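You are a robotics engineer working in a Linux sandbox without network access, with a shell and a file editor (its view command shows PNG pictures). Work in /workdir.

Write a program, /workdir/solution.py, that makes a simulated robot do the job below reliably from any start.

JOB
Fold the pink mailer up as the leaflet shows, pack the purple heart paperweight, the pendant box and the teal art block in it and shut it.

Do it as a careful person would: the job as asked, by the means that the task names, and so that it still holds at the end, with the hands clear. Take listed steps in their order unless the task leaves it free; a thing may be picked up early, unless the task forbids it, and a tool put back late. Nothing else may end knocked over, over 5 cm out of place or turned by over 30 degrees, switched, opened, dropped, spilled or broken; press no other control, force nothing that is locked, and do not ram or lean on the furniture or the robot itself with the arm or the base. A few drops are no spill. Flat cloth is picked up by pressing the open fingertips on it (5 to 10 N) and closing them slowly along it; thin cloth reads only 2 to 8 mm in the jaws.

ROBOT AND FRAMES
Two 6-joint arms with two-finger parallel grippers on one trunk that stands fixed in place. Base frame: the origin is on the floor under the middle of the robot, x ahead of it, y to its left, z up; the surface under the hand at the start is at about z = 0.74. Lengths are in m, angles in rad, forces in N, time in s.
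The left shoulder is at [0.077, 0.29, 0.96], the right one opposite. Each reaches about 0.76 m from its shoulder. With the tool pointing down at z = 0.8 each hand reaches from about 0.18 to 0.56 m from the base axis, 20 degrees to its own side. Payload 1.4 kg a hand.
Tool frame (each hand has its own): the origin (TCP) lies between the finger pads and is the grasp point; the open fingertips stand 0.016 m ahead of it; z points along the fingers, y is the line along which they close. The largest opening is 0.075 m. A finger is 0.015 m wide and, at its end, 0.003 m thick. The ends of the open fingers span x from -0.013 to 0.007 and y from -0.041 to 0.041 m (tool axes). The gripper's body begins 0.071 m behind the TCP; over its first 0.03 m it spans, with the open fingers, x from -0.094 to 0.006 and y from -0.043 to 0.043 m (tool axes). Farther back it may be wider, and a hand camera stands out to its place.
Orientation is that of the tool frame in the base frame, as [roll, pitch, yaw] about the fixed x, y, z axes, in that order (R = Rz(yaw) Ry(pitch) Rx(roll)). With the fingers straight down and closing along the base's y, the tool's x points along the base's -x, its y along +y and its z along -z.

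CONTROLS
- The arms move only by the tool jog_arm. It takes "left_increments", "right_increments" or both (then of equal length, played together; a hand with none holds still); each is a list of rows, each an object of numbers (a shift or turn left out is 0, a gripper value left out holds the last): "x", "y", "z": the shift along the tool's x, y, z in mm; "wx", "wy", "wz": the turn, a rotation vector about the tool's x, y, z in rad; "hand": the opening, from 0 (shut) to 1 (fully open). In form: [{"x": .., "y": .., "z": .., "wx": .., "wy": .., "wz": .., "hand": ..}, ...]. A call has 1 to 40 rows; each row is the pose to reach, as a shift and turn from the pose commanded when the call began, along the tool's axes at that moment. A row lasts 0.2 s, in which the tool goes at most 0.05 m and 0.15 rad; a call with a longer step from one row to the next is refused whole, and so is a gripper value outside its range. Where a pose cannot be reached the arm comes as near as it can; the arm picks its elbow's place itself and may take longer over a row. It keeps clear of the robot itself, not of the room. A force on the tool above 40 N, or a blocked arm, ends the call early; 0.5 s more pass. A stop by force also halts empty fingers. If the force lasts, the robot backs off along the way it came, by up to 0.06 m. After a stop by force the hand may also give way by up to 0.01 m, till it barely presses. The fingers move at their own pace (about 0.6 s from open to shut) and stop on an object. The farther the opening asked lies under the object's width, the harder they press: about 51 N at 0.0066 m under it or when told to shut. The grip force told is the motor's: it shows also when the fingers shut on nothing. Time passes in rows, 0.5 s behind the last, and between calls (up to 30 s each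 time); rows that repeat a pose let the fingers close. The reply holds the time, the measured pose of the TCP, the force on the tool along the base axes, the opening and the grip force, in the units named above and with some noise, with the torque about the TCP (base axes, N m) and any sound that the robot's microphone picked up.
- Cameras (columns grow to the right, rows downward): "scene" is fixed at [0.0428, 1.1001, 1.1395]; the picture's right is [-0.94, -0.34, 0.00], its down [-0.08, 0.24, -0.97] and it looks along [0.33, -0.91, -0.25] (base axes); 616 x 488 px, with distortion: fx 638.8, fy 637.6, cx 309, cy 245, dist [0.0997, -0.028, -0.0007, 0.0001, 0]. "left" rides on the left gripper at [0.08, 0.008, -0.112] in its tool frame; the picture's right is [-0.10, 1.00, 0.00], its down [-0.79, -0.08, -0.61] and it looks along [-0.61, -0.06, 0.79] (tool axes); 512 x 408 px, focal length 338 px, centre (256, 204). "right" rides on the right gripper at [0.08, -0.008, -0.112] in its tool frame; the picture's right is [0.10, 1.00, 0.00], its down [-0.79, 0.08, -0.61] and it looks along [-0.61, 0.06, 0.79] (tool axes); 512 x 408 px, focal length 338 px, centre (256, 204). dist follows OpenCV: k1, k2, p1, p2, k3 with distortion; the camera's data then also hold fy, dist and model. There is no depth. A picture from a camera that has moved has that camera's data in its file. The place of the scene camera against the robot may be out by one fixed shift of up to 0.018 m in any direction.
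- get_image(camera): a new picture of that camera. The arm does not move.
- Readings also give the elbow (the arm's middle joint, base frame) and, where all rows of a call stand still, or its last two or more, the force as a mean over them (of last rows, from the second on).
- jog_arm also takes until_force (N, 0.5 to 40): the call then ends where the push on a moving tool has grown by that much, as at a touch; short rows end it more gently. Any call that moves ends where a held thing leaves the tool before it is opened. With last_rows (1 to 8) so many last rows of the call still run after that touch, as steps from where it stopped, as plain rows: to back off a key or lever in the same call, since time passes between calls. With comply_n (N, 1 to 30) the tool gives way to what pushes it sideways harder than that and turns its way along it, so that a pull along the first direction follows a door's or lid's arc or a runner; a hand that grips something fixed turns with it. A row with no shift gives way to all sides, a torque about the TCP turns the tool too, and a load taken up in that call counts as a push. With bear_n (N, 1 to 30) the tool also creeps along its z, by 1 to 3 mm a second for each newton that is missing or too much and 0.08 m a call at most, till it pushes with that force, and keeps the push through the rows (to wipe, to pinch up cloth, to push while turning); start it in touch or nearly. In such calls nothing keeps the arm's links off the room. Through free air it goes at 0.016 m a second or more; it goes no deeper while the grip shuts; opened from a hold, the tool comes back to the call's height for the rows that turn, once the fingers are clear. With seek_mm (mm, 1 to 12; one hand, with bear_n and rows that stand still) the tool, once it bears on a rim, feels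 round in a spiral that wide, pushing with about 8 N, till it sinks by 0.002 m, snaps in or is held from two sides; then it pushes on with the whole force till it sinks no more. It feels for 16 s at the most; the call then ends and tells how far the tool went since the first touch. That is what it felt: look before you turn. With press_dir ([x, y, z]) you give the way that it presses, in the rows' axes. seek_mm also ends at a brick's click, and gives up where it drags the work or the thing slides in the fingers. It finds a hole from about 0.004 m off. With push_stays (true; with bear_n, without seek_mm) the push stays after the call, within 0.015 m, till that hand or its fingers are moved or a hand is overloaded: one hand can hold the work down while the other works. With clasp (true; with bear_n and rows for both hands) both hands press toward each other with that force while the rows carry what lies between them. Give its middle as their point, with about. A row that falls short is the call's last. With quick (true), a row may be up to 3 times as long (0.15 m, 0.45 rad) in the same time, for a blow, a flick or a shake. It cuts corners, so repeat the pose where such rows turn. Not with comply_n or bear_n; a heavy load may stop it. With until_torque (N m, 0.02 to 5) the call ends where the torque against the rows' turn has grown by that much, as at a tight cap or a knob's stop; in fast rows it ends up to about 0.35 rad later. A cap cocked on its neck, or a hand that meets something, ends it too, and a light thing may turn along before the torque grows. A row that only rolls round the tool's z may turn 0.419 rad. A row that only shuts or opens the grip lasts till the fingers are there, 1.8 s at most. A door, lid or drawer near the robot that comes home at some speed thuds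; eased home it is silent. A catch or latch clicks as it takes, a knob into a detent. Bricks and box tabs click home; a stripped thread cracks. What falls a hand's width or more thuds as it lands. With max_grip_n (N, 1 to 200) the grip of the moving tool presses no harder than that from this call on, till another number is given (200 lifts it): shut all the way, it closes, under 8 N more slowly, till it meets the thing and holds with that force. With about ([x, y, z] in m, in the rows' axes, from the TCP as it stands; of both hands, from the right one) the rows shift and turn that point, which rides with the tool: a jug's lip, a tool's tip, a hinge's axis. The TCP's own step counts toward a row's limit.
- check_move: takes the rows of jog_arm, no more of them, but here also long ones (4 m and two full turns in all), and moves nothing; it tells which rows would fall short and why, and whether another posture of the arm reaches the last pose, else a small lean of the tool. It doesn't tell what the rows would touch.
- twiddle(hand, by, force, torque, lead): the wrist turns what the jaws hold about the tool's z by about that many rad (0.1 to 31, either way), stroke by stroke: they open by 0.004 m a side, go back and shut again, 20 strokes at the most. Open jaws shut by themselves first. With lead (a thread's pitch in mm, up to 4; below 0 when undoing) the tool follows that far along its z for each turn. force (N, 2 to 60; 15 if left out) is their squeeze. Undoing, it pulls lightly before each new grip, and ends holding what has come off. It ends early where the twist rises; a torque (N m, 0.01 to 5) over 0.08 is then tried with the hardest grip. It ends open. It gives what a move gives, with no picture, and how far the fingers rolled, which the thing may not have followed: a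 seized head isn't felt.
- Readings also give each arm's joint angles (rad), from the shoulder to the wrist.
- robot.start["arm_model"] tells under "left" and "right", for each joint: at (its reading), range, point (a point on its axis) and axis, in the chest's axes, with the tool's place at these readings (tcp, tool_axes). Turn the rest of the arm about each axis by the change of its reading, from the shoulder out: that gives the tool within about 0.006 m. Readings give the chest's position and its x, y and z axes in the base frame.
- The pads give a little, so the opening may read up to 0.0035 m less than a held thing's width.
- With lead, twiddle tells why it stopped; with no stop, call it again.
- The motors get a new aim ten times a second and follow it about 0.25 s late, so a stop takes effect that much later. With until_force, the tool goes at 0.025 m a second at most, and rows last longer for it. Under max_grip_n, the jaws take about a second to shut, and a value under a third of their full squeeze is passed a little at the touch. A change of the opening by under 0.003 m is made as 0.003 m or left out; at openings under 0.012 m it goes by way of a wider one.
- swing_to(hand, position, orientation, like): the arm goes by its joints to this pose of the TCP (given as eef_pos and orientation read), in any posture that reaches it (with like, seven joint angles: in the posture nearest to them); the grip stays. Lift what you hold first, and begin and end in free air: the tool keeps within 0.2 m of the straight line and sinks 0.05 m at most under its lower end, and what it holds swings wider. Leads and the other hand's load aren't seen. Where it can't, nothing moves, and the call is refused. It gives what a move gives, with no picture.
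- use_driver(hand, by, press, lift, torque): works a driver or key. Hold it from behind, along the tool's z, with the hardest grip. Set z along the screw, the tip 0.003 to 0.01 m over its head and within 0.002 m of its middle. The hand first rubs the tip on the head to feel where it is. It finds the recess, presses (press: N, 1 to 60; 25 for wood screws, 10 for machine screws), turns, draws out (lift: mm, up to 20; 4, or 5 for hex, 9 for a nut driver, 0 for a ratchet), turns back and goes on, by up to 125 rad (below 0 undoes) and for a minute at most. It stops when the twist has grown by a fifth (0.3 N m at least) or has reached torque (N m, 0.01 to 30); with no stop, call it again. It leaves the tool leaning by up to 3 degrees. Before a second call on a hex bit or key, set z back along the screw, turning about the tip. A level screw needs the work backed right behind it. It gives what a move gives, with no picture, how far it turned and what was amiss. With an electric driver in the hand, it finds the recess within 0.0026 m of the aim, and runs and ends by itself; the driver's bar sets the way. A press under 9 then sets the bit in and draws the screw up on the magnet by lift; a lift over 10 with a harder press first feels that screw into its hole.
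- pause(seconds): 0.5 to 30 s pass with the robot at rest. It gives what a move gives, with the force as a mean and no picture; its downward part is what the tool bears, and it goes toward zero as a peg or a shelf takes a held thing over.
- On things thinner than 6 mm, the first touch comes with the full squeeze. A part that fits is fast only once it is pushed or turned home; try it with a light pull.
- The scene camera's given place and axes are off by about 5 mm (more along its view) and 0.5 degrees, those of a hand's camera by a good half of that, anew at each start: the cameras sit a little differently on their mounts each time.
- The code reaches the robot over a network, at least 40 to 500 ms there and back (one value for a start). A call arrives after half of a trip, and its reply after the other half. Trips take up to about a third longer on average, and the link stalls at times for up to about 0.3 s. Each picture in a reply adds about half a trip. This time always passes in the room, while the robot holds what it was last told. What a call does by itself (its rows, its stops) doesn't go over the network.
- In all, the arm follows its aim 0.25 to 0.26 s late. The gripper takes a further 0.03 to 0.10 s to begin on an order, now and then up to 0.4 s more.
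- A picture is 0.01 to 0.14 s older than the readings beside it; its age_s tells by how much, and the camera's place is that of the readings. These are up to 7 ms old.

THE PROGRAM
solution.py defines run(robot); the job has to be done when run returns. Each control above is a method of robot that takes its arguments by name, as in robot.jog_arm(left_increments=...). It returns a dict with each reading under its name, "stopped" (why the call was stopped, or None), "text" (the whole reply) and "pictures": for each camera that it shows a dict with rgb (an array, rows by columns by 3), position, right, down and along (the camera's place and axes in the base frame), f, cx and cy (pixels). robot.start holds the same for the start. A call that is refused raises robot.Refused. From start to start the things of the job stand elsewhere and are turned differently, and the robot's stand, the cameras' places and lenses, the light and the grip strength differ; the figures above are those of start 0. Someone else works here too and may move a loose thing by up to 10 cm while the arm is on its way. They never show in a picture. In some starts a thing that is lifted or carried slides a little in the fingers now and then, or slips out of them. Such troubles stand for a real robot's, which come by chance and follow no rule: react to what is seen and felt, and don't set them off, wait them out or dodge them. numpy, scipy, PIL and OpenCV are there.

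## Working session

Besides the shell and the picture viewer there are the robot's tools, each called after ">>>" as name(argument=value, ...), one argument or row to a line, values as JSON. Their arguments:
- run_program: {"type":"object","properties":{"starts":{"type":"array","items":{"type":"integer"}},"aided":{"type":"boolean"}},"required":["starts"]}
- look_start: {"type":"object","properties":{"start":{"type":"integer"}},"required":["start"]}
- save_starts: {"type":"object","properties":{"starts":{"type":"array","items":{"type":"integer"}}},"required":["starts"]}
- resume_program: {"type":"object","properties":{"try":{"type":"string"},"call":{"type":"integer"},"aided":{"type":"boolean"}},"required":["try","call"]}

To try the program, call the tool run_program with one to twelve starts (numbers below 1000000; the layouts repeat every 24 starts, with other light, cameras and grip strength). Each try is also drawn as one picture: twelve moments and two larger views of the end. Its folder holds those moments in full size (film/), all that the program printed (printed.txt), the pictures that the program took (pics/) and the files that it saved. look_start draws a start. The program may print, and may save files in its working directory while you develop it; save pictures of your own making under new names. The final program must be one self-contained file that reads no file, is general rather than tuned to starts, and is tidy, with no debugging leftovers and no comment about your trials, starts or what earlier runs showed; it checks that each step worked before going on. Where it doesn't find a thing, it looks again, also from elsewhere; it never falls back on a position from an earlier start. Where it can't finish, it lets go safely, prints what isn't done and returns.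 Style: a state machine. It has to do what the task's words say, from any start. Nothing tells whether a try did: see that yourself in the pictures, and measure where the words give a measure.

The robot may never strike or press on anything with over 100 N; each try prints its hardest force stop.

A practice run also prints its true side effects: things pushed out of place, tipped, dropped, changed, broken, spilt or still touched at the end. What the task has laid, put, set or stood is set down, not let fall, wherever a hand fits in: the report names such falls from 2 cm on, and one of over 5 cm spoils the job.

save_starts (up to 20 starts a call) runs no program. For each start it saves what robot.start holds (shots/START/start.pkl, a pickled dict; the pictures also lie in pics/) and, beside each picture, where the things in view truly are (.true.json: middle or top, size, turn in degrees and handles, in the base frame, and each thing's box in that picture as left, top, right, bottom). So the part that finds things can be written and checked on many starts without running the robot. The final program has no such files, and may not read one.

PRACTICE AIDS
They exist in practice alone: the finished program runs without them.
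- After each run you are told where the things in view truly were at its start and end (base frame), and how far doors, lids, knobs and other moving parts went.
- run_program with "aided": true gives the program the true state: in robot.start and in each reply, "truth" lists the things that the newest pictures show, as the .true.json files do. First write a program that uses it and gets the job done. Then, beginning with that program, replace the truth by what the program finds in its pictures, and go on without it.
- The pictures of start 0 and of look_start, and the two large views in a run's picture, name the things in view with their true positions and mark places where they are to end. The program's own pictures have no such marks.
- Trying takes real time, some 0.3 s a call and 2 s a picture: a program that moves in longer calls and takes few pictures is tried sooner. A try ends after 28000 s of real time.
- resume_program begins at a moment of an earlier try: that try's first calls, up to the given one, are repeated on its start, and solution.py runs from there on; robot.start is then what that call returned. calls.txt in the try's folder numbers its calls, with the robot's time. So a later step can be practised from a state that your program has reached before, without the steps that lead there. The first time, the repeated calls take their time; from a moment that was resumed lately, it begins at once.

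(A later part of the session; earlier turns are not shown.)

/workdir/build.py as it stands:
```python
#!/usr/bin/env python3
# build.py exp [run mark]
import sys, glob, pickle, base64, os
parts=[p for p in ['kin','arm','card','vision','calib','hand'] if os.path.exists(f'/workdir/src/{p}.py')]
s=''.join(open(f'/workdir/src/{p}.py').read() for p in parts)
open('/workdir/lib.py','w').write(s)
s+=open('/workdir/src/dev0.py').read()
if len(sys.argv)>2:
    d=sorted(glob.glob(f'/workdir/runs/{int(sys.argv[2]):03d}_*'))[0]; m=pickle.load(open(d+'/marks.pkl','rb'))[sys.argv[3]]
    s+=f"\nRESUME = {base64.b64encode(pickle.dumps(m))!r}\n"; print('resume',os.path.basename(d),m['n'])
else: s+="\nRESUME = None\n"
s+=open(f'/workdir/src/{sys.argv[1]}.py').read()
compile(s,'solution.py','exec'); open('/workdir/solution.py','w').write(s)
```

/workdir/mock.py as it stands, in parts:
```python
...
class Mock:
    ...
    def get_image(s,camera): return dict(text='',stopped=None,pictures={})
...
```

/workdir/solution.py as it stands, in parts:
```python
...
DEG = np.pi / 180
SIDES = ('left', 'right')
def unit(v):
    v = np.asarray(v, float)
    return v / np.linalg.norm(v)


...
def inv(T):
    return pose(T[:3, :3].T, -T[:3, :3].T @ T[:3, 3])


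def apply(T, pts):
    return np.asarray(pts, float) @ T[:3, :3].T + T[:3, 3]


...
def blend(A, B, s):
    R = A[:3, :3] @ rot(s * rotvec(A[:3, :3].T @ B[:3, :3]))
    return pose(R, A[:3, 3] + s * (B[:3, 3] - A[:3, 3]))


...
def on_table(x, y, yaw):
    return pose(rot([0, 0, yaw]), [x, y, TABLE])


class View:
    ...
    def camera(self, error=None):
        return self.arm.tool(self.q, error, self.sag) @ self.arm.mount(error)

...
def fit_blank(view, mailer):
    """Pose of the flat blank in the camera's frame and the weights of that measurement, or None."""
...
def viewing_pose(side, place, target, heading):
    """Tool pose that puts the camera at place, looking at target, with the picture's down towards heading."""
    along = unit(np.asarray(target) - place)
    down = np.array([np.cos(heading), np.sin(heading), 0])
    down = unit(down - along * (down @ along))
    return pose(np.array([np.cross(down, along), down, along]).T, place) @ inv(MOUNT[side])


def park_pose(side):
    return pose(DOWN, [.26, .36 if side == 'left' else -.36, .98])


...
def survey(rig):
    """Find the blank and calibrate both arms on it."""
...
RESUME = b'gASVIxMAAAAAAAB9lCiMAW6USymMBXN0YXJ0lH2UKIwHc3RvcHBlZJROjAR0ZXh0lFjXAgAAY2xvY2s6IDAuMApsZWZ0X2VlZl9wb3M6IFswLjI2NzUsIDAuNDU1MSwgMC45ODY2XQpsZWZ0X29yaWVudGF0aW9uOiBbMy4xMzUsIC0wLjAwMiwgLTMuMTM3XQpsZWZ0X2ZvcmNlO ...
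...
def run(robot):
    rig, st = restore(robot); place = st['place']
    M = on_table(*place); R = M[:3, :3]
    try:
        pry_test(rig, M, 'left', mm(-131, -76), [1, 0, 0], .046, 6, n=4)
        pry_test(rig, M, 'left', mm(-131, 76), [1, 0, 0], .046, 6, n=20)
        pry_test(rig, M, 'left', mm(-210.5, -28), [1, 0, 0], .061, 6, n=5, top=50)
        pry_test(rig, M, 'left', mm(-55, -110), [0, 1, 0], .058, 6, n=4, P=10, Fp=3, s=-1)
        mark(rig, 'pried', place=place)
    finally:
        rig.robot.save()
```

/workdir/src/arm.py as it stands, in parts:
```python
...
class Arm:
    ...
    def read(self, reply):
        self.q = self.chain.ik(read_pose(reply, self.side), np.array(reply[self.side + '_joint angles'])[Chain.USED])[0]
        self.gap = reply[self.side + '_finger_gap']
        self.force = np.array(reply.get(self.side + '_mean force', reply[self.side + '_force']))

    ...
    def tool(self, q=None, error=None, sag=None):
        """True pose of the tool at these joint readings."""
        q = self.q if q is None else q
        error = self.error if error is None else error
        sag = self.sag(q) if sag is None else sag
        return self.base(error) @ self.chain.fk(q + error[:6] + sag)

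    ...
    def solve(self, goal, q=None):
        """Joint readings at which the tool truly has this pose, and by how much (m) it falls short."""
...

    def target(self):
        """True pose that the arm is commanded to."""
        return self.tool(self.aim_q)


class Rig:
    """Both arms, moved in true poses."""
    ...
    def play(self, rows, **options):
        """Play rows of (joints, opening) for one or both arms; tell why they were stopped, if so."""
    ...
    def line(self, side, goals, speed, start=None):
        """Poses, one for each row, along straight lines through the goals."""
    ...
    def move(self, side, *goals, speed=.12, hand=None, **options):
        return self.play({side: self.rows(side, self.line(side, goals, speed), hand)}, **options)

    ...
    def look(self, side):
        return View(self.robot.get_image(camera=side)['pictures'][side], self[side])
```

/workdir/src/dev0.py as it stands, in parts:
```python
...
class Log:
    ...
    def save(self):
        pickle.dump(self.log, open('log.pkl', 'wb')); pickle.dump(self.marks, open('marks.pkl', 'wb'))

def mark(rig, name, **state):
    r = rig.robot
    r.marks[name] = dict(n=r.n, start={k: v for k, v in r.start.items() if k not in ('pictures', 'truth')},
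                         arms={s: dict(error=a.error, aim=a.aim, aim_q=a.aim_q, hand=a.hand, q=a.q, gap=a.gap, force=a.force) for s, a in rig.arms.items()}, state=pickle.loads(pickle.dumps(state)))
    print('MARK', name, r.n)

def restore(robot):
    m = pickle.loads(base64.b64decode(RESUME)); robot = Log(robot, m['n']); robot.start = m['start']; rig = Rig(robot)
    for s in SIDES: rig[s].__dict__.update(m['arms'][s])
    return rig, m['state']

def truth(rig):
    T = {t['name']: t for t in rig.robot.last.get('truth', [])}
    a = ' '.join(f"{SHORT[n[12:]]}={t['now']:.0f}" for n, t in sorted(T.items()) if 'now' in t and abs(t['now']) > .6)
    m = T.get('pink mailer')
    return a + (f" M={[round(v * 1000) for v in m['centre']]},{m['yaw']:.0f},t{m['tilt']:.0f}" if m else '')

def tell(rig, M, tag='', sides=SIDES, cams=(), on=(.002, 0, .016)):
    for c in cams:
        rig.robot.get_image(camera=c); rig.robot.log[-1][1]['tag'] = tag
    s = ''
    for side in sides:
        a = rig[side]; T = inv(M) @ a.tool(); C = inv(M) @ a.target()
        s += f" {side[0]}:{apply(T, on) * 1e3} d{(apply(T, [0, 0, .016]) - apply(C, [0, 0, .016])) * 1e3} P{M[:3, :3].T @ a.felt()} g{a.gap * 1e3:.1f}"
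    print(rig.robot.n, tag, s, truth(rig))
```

View /workdir/tmp/m1.png

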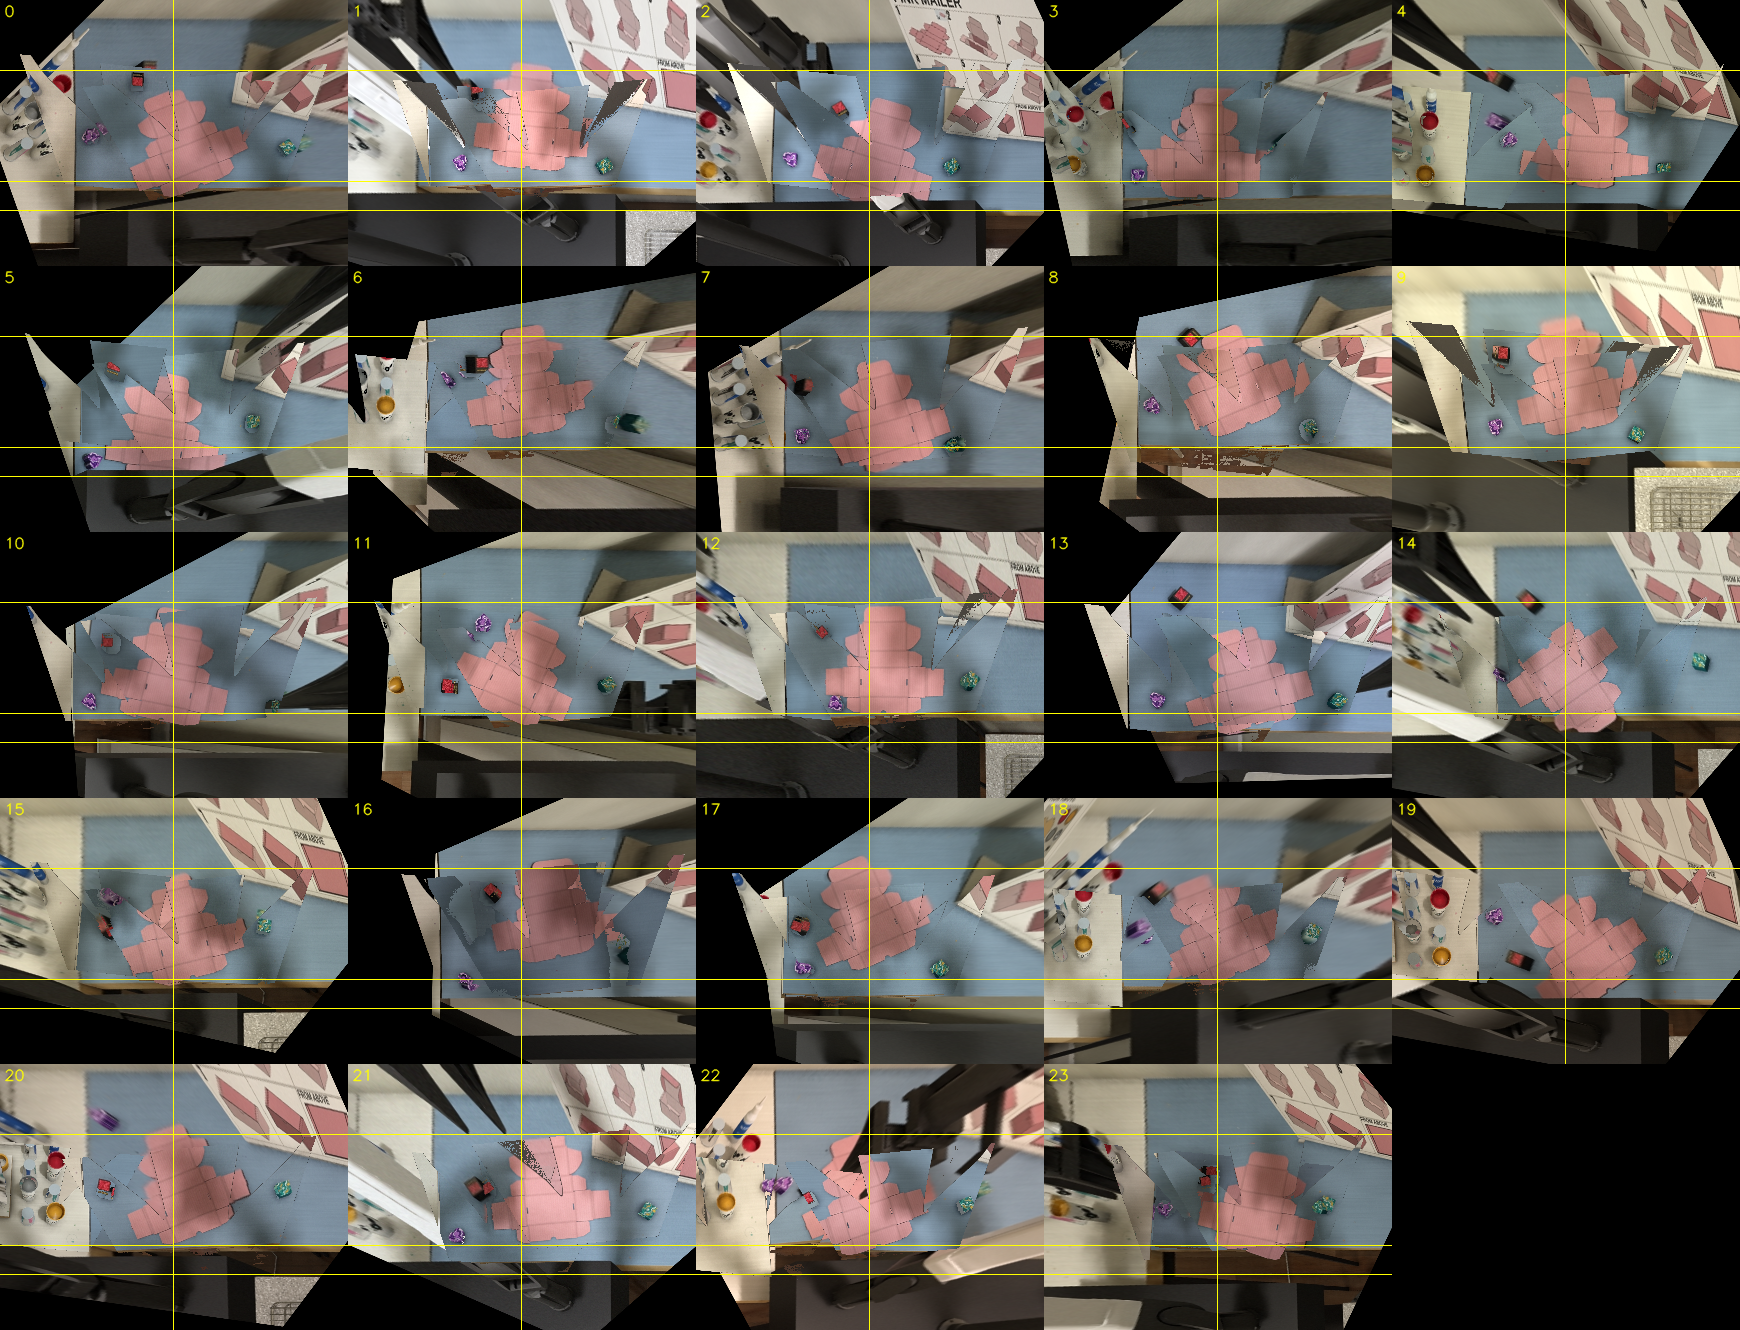

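```bash
cd /workdir
./py - <<'E'
s=open('/workdir/src/arm.py').read()
s=s.replace('''    def target(self):''','''    def loaded(self):
        """True pose of the tool, with what the links give under the present push."""
        return self.tool(self.q + (self.q - self.aim_q) * self.SAG * self.STIFFNESS)

    def target(self):''')
open('/workdir/src/arm.py','w').write(s)
s=open('/workdir/src/dev0.py').read()
s=s.replace("T = inv(M) @ a.tool(); C","T = inv(M) @ a.loaded(); C")
open('/workdir/src/dev0.py','w').write(s)
E
cat > src/hand.py <<'E'


UP = np.array([0, 0, 1.])
X, Y = np.eye(3)[:2]


def mm(*values):
    return np.array(values, float) / 1000


def hand_pose(point, pointing, closing, on=(.002, 0, .016)):
    """Tool pose whose fingers point and close as given, with the tool's point `on` at `point`."""
    z = unit(pointing)
    y = unit(np.asarray(closing, float) - z * (z @ closing))
    R = np.array([np.cross(y, z), y, z]).T
    return pose(R, np.asarray(point) - R @ on)


def lean(towards, degrees):
    """The direction that leans from straight down towards a level direction."""
    return np.cos(degrees * DEG) * np.array([0, 0, -1.]) + np.sin(degrees * DEG) * unit([*towards[:2], 0])


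class Finger:
    """A point at the end of a finger, moved about in the mailer's frame while the hand keeps its attitude."""

    def __init__(self, rig, side, mailer, pointing, closing, gap=0., on=(.003, 0, .016)):
        self.rig, self.side, self.arm, self.mailer = rig, side, rig[side], mailer
        self.pointing, self.closing, self.gap, self.on = pointing, closing, gap, np.array(on)

    def pose(self, point):
        return self.mailer @ hand_pose(point, self.pointing, self.closing, self.on)

    def where(self):
        return apply(inv(self.mailer) @ self.arm.loaded(), self.on)

    def rows(self, points, pushes=(0, 0, 0)):
        return self.rig.rows(self.side, [self.pose(p) for p in points], self.gap / .075, np.asarray(pushes) @ self.mailer[:3, :3].T)

    def follow(self, points, pushes=(0, 0, 0)):
        self.rig.play({self.side: self.rows(points, pushes)})

    def go(self, *points, speed=.12):
        self.rig.move(self.side, *[self.pose(p) for p in points], speed=speed, hand=self.gap / .075)

    def swing(self, point):
        self.rig.swing(self.side, self.arm.solve(self.pose(point), self.arm.chain.at)[0])

    def push_to(self, point, way, force, across=(0, 0, 0)):
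        """Push along a way with more and more force till the finger has come as far as the point."""
        for _ in range(5):
            missing = (point - self.where()) @ way
            if missing < .0007:
                break
            force += missing * 270
            self.follow([point], [way * force + across])
        return force
E
cat > src/e6.py <<'E'
def bend(e):
    return -33 * np.log(1 - e / 35)
def elastic(a):
    return 35 * (1 - np.exp(-a / 33))

def drag(rig, M, M2, N=5):
    F = {'left': (Finger(rig, 'left', M, lean(X, 8), -X), mm(-120, 0, 3)), 'right': (Finger(rig, 'right', M, lean(-X, 8), -X), mm(120, 0, 3))}
    for f, p in F.values():
        f.swing(p + .06 * UP); f.go(p + .006 * UP)
    rig.play({s: f.rows([p + .003 * UP, p, p], [[0, 0, 0], [0, 0, -N / 2], [0, 0, -N]]) for s, (f, p) in F.items()})
    rows = {}
    for s, (f, p) in F.items():
        way = unit(apply(M2, p) - apply(M, p))
        poses = [blend(M, M2, u) @ inv(M) @ f.pose(p) for u in np.linspace(0, 1, 12)]
        rows[s] = rig.rows(s, poses + poses[-1:] * 2, 0., [-N * UP + .55 * N * way] * 12 + [-N * UP, 0 * UP])
    rig.play(rows)
    rig.play({s: rig.rows(s, rig.line(s, [pose(p=[0, 0, .08]) @ rig[s].target()], .12)) for s in SIDES})

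def relook(rig, side, place):
    rig.swing(side, rig[side].solve(viewing_pose(side, apply(on_table(*place), [0, -.12, .27]), apply(on_table(*place), [0, .05, 0]), place[2] + np.pi / 2), rig[side].chain.at)[0])
    view = rig.look(side)
    if not view: return place
    T = view.camera() @ fit_blank(view, on_table(*place))[0]
    return np.array([T[0, 3], T[1, 3], np.arctan2(T[1, 0], T[0, 0])])

def pry(f, edge, inward, r, P, Fp, top, down=3):
    e = np.array([edge[0], edge[1], 0]); out = e - .004 * inward
    f.go(out + .03 * UP, out + .006 * UP)
    f.follow([out + .003 * UP, out, out], [[0, 0, 0], [0, 0, 0], [0, 0, -6]])
    e[2] = f.where()[2]
    f.follow([e - d * inward for d in (.004, .002, 0, 0, 0)], [-down * UP + P * k * inward for k in (0, .3, .6, 1, 1)])
    p0 = f.where()
    aa = np.linspace(0, top * DEG, 6)[1:, None]
    t, n = inward * np.cos(aa) - UP * np.sin(aa), inward * np.sin(aa) + UP * np.cos(aa)
    f.follow(e + r * inward - r * t, P * t + Fp * aa / aa[-1] * n)
    p1 = f.where(); left = np.linalg.norm(p1 - e - r * inward) - r; t = truth(f.rig)
    f.go(p1 - .015 * inward, out + p1[2] * UP); f.rig.robot.get_image(camera=f.side)
    print('pry', f'{e[2] * 1e3:.1f}', p0 * 1e3, p1 * 1e3, f'{left * 1e3:.1f}', t, '| rest', truth(f.rig))
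    return left > -.005

def run(robot):
    if RESUME: rig, st = restore(robot); place = st['place']
    else:
        rig = Rig(Log(robot))
    try:
        if not RESUME:
            place, _ = survey(rig); mark(rig, 'cal', place=place)
            goal = np.array([.39, -.03, -62 * DEG])
            drag(rig, on_table(*place), on_table(*goal))
            rig.swing('right', rig['right'].solve(park_pose('right'), rig['right'].chain.at)[0])
            place = relook(rig, 'left', goal); print('dragged', place * [1e3, 1e3, 1 / DEG], truth(rig)); mark(rig, 'std', place=place)
        M = on_table(*place)
        rig.swing('left', rig['left'].solve(park_pose('left'), rig['left'].chain.at)[0])
        h = Finger(rig, 'right', M, lean(-X, 35), -X); p = mm(65, 10, 3)
        h.swing(p + .05 * UP); h.go(p + .006 * UP); h.follow([p + .003 * UP, p, p, p], [[0, 0, -f] for f in (0, 7, 14, 22)]); tell(rig, M, 'hold', ['right'])
        mark(rig, 'hold', place=place)
        f = Finger(rig, 'left', M, lean(Y, 6), Y, .045, (.0035, -.0225, .016))
        f.swing(mm(-45, -114, 50))
        for k in range(3):
            if pry(f, mm(-45, -110), Y, .058, 9, 2, 33): break
        mark(rig, 'front', place=place)
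        f.go(mm(-45, -114, 80))
        f = Finger(rig, 'left', M, lean(-Y, 3), -X, 0, (.005, 0, .016))
        f.swing(mm(-107, 200, 60))
        for k in range(3):
            if pry(f, mm(-107, 193.5), -Y, .084, 7, 1, 24): break
        mark(rig, 'back', place=place)
    finally:
        rig.robot.save()
E
./py build.py e6 7 cal; sed -i 's/^        M = on_table(\*place)$/        place = np.array([.39,-.03,-62*DEG]); M = on_table(*place)/' solution.py; ./py mock.py 2>&1 | tail -8 | cut -c1-150; ./py build.py e6
```

```text
resume 007_start4 38
pry -5.6 [-46.  -79.6  -6.6] [-45.4 -71.6  24.7] -21.9  | rest 
pry -5.6 [-46.  -79.6  -6.6] [-45.4 -71.6  24.7] -21.9  | rest 
pry -5.6 [-46.  -79.6  -6.6] [-45.4 -71.6  24.7] -21.9  | rest 
MARK front 61
pry -8.0 [-114.   163.1   -7.1] [-113.1  157.1   28.7] -23.6  | rest 
pry -8.0 [-114.   163.1   -7.1] [-113.1  157.1   28.7] -23.6  | rest 
pry -8.0 [-114.   163.1   -7.1] [-113.1  157.1   28.7] -23.6  | rest 
MARK back 81
```

```bash
cd /workdir && ls && wc -l src/*.py && cat src/kin.py src/arm.py
```

```text
build.py
lib.py
mock.py
pics
py
runs
shots
show.py
solution.py
src
start0
tmp
tools_log.py
tools_mont.py
  176 src/arm.py
   76 src/calib.py
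   69 src/card.py
   46 src/dev0.py
   20 src/e1.py
   43 src/e2.py
   38 src/e3.py
   37 src/e4.py
   37 src/e5.py
   69 src/e6.py
   59 src/exp_cal.py
   26 src/exp_turn.py
   57 src/hand.py
   99 src/kin.py
  130 src/vision.py
  982 total
import numpy as np
import cv2
from scipy.spatial.transform import Rotation as Rot
from scipy.optimize import least_squares
from scipy.ndimage import map_coordinates

DEG = np.pi / 180
SIDES = ('left', 'right')


def unit(v):
    v = np.asarray(v, float)
    return v / np.linalg.norm(v)


def rot(vec):
    return cv2.Rodrigues(np.asarray(vec, float))[0]


def rotvec(R):
    return Rot.from_matrix(R).as_rotvec()


def pose(R=np.eye(3), p=(0, 0, 0)):
    T = np.eye(4)
    T[:3, :3] = R
    T[:3, 3] = p
    return T


def inv(T):
    return pose(T[:3, :3].T, -T[:3, :3].T @ T[:3, 3])


def apply(T, pts):
    return np.asarray(pts, float) @ T[:3, :3].T + T[:3, 3]


def hinge(point, axis, angle):
    R = rot(np.asarray(axis, float) * angle)
    return pose(R, np.asarray(point, float) - R @ point)


def blend(A, B, s):
    R = A[:3, :3] @ rot(s * rotvec(A[:3, :3].T @ B[:3, :3]))
    return pose(R, A[:3, 3] + s * (B[:3, 3] - A[:3, 3]))


def read_pose(reply, side):
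    R = Rot.from_euler('xyz', reply[side + '_orientation']).as_matrix()
    return pose(R, reply[side + '_eef_pos'])


class Chain:
    """Kinematics of one arm in the base frame."""
    USED = [0, 1, 3, 4, 5, 6]

    def __init__(self, start, side):
        m = start['arm_model'][side]
        chest = pose(np.array(start['chest axes']).T, start['chest position'])
        self.at = np.array(m['at'])[self.USED]
        self.range = np.array(m['range'])[self.USED]
        self.point = apply(chest, np.array(m['point'])[self.USED])
        self.axis = np.array([unit(chest[:3, :3] @ m['axis'][i]) for i in self.USED])
        axes = Rot.from_matrix(np.array(m['tool_axes']).T).as_matrix()
        self.tool = chest @ pose(axes, m['tcp'])

    def frames(self, q):
        """The tool's pose and the joints' points and axes."""
        T, points, axes = np.eye(4), [], []
        for p, a, d in zip(self.point, self.axis, q - self.at):
            points.append(T[:3, :3] @ p + T[:3, 3])
            axes.append(T[:3, :3] @ a)
            T = T @ hinge(p, a, d)
        return T @ self.tool, np.array(points), np.array(axes)

    def fk(self, q):
        return self.frames(q)[0]

    def jacobian(self, q):
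        T, points, axes = self.frames(q)
        return T, np.vstack([np.cross(axes, T[:3, 3] - points).T, axes.T])

    def ik(self, goal, q, shift=0.):
        """Joints nearest to the goal, and what is left of the way (m, rad)."""
        q = np.array(q, float)
        weight = np.array([1, 1, 1, .2, .2, .2])
        for _ in range(40):
            T, J = self.jacobian(q + shift)
            e = np.r_[goal[:3, 3] - T[:3, 3], rotvec(goal[:3, :3] @ T[:3, :3].T)]
            if np.abs(e).max() < 2e-5:
                break
            J = J * weight[:, None]
            step = np.linalg.solve(J.T @ J + 1e-5 * np.eye(6), J.T @ (e * weight))
            new = np.clip(q + step * min(1, .4 / np.abs(step).max()), *self.range.T)
            if np.abs(new - q).max() < 1e-6:
                break
            q = new
        return q, np.linalg.norm(e[:3]), np.linalg.norm(e[3:])


TABLE = 0.74
DOWN = np.diag([-1., 1., -1.])
MOUNT = {'left': pose(rot([-.49651, -.54713, 1.60107]), [.0801, .0078, -.1115]),
         'right': pose(rot([-.53319, -.48349, 1.41522]), [.0801, -.0078, -.1108])}


class Failure(Exception):
    """A step could not be done."""


class Arm:
    """One arm with the errors of its joints, base and camera mount."""
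    SAG = np.array([0, .04, .03, .58, .7, 0]) * DEG
    MASS = np.array([1.25, .85, .46, .35, .55])
    STIFFNESS = np.array([300., 280., 200., 16., 14., 9.])
    SPREAD = np.r_[np.array([.5, .5, .6, 4, 1.8, 1.8]) * DEG,
                   [.7 * DEG, .7 * DEG, .3 * DEG], [.012, .018, .005],
                   [.5 * DEG] * 3, [.0035] * 3]

    def __init__(self, start, side):
        self.side = side
        self.chain = Chain(start, side)
        self.error = np.zeros(18)
        self.q = self.chain.at.copy()
        self.aim_q = self.q.copy()
        self.aim = read_pose(start, side)
        self.hand = 1.
        self.read(start)

    def read(self, reply):
        self.q = self.chain.ik(read_pose(reply, self.side), np.array(reply[self.side + '_joint angles'])[Chain.USED])[0]
        self.gap = reply[self.side + '_finger_gap']
        self.force = np.array(reply.get(self.side + '_mean force', reply[self.side + '_force']))

    def sag(self, q):
        T, points, axes = self.chain.frames(q)
        centres = np.vstack([(points[1:5] + points[2:]) / 2, apply(T, [-.044, 0, -.095])])
        torque = np.zeros(6)
        for j in range(1, 5):
            lever = self.MASS[j - 1:] @ (centres[j - 1:] - points[j])
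            torque[j] = 9.81 * (axes[j, 1] * lever[0] - axes[j, 0] * lever[1])
        return self.SAG * torque

    def base(self, error):
        shoulder = self.chain.point[1]
        R = rot(error[6:9])
        return pose(R, shoulder - R @ shoulder + error[9:12])

    def tool(self, q=None, error=None, sag=None):
        """True pose of the tool at these joint readings."""
        q = self.q if q is None else q
        error = self.error if error is None else error
        sag = self.sag(q) if sag is None else sag
        return self.base(error) @ self.chain.fk(q + error[:6] + sag)

    def mount(self, error=None):
        error = self.error if error is None else error
        return MOUNT[self.side] @ pose(rot(error[12:15]), error[15:18])

    def solve(self, goal, q=None):
        """Joint readings at which the tool truly has this pose, and by how much (m) it falls short."""
        q = self.aim_q if q is None else q
        shift = self.error[:6] + self.sag(q)
        for _ in range(2):
            q = self.chain.ik(inv(self.base(self.error)) @ goal, q, shift)[0]
            shift = self.error[:6] + self.sag(q)
        got = self.tool(q)
        return q, np.linalg.norm(got[:3, 3] - goal[:3, 3]) + .1 * np.linalg.norm(rotvec(got[:3, :3].T @ goal[:3, :3]))

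    def give(self, q, push):
        """How far the joints give way when the fingertips push with this force."""
        T, points, axes = self.chain.frames(q)
        return np.cross(axes, apply(T, [0, 0, .016]) - points) @ push * (1 / self.STIFFNESS + self.SAG)

    def felt(self):
        """The force with which the fingertips push, from how far the joints have given way."""
        A = np.array([self.give(self.q, f) for f in np.eye(3)]).T
        weights = np.array([3, 3, 3, 1, 1, 1.])
        return np.linalg.lstsq(A * weights[:, None], (self.aim_q - self.q) * weights, rcond=None)[0]

    def loaded(self):
        """True pose of the tool, with what the links give under the present push."""
        return self.tool(self.q + (self.q - self.aim_q) * self.SAG * self.STIFFNESS)

    def target(self):
        """True pose that the arm is commanded to."""
        return self.tool(self.aim_q)


class Rig:
    """Both arms, moved in true poses."""

    def __init__(self, robot):
        self.robot = robot
        self.arms = {side: Arm(robot.start, side) for side in SIDES}
        self.reply = robot.start

    def __getitem__(self, side):
        return self.arms[side]

    def take(self, reply):
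        self.reply = reply
        for arm in self.arms.values():
            arm.read(reply)
        return reply

    def swing(self, side, q):
        """Move through free air to these joints; this also renews the commanded pose."""
        arm = self[side]
        T = arm.chain.fk(q)
        self.take(self.robot.swing_to(hand=side, position=T[:3, 3].tolist(), like=np.insert(q, 2, 0).tolist(),
                                      orientation=Rot.from_matrix(T[:3, :3]).as_euler('xyz').tolist()))
        arm.aim, arm.aim_q = T, np.array(q)

    def play(self, rows, **options):
        """Play rows of (joints, opening) for one or both arms; tell why they were stopped, if so."""
        count = max(len(r) for r in rows.values())
        for first in range(0, count, 40):
            call, ends = {}, {}
            for side, steps in rows.items():
                arm = self[side]
                back = inv(arm.aim)
                call[side + '_increments'] = []
                for k in range(first, min(first + 40, count)):
                    q, hand = steps[min(k, len(steps) - 1)]
                    T = arm.chain.fk(q)
                    step = back @ T
                    values = np.r_[step[:3, 3] * 1000, rotvec(step[:3, :3]), hand]
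                    call[side + '_increments'].append(dict(zip(('x', 'y', 'z', 'wx', 'wy', 'wz', 'hand'), values.tolist())))
                    ends[side] = T, q, hand
            reply = self.take(self.robot.jog_arm(**call, **options))
            short = [line for line in reply['text'].splitlines() if 'out of reach' in line]
            for side, (T, q, hand) in ends.items():
                arm = self[side]
                arm.hand = hand
                arm.aim, arm.aim_q = (arm.chain.fk(arm.q), arm.q) if reply['stopped'] or short else (T, q)
            if short:
                raise Failure(short[0])
            if reply['stopped']:
                return reply['stopped']
        return None

    def rows(self, side, poses, hands=None, pushes=(0, 0, 0)):
        arm = self[side]
        pushes = np.broadcast_to(pushes, (len(poses), 3))
        hands = np.broadcast_to(arm.hand if hands is None else hands, len(poses))
        q, steps = arm.aim_q, []
        for T, hand, push in zip(poses, hands, pushes):
            q, short = arm.solve(T, q)
            if short > .004:
                raise Failure(f'the {side} hand cannot reach {np.round(T[:3, 3], 3)} (short by {short:.3f})')
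            steps.append((q + arm.give(q, push), float(hand)))
        return steps

    def line(self, side, goals, speed, start=None):
        """Poses, one for each row, along straight lines through the goals."""
        poses = []
        A = self[side].target() if start is None else start
        for B in goals:
            way = max(np.linalg.norm(B[:3, 3] - A[:3, 3]) / speed,
                      np.linalg.norm(rotvec(A[:3, :3].T @ B[:3, :3])) / min(.65, speed * 10))
            count = max(1, int(np.ceil(way / .2)))
            poses += [blend(A, B, (k + 1) / count) for k in range(count)]
            A = B
        return poses

    def move(self, side, *goals, speed=.12, hand=None, **options):
        return self.play({side: self.rows(side, self.line(side, goals, speed), hand)}, **options)

    def grip(self, side, hand, **options):
        return self.play({side: [(self[side].aim_q, hand)] * 2}, **options)

    def look(self, side):
        return View(self.robot.get_image(camera=side)['pictures'][side], self[side])
```

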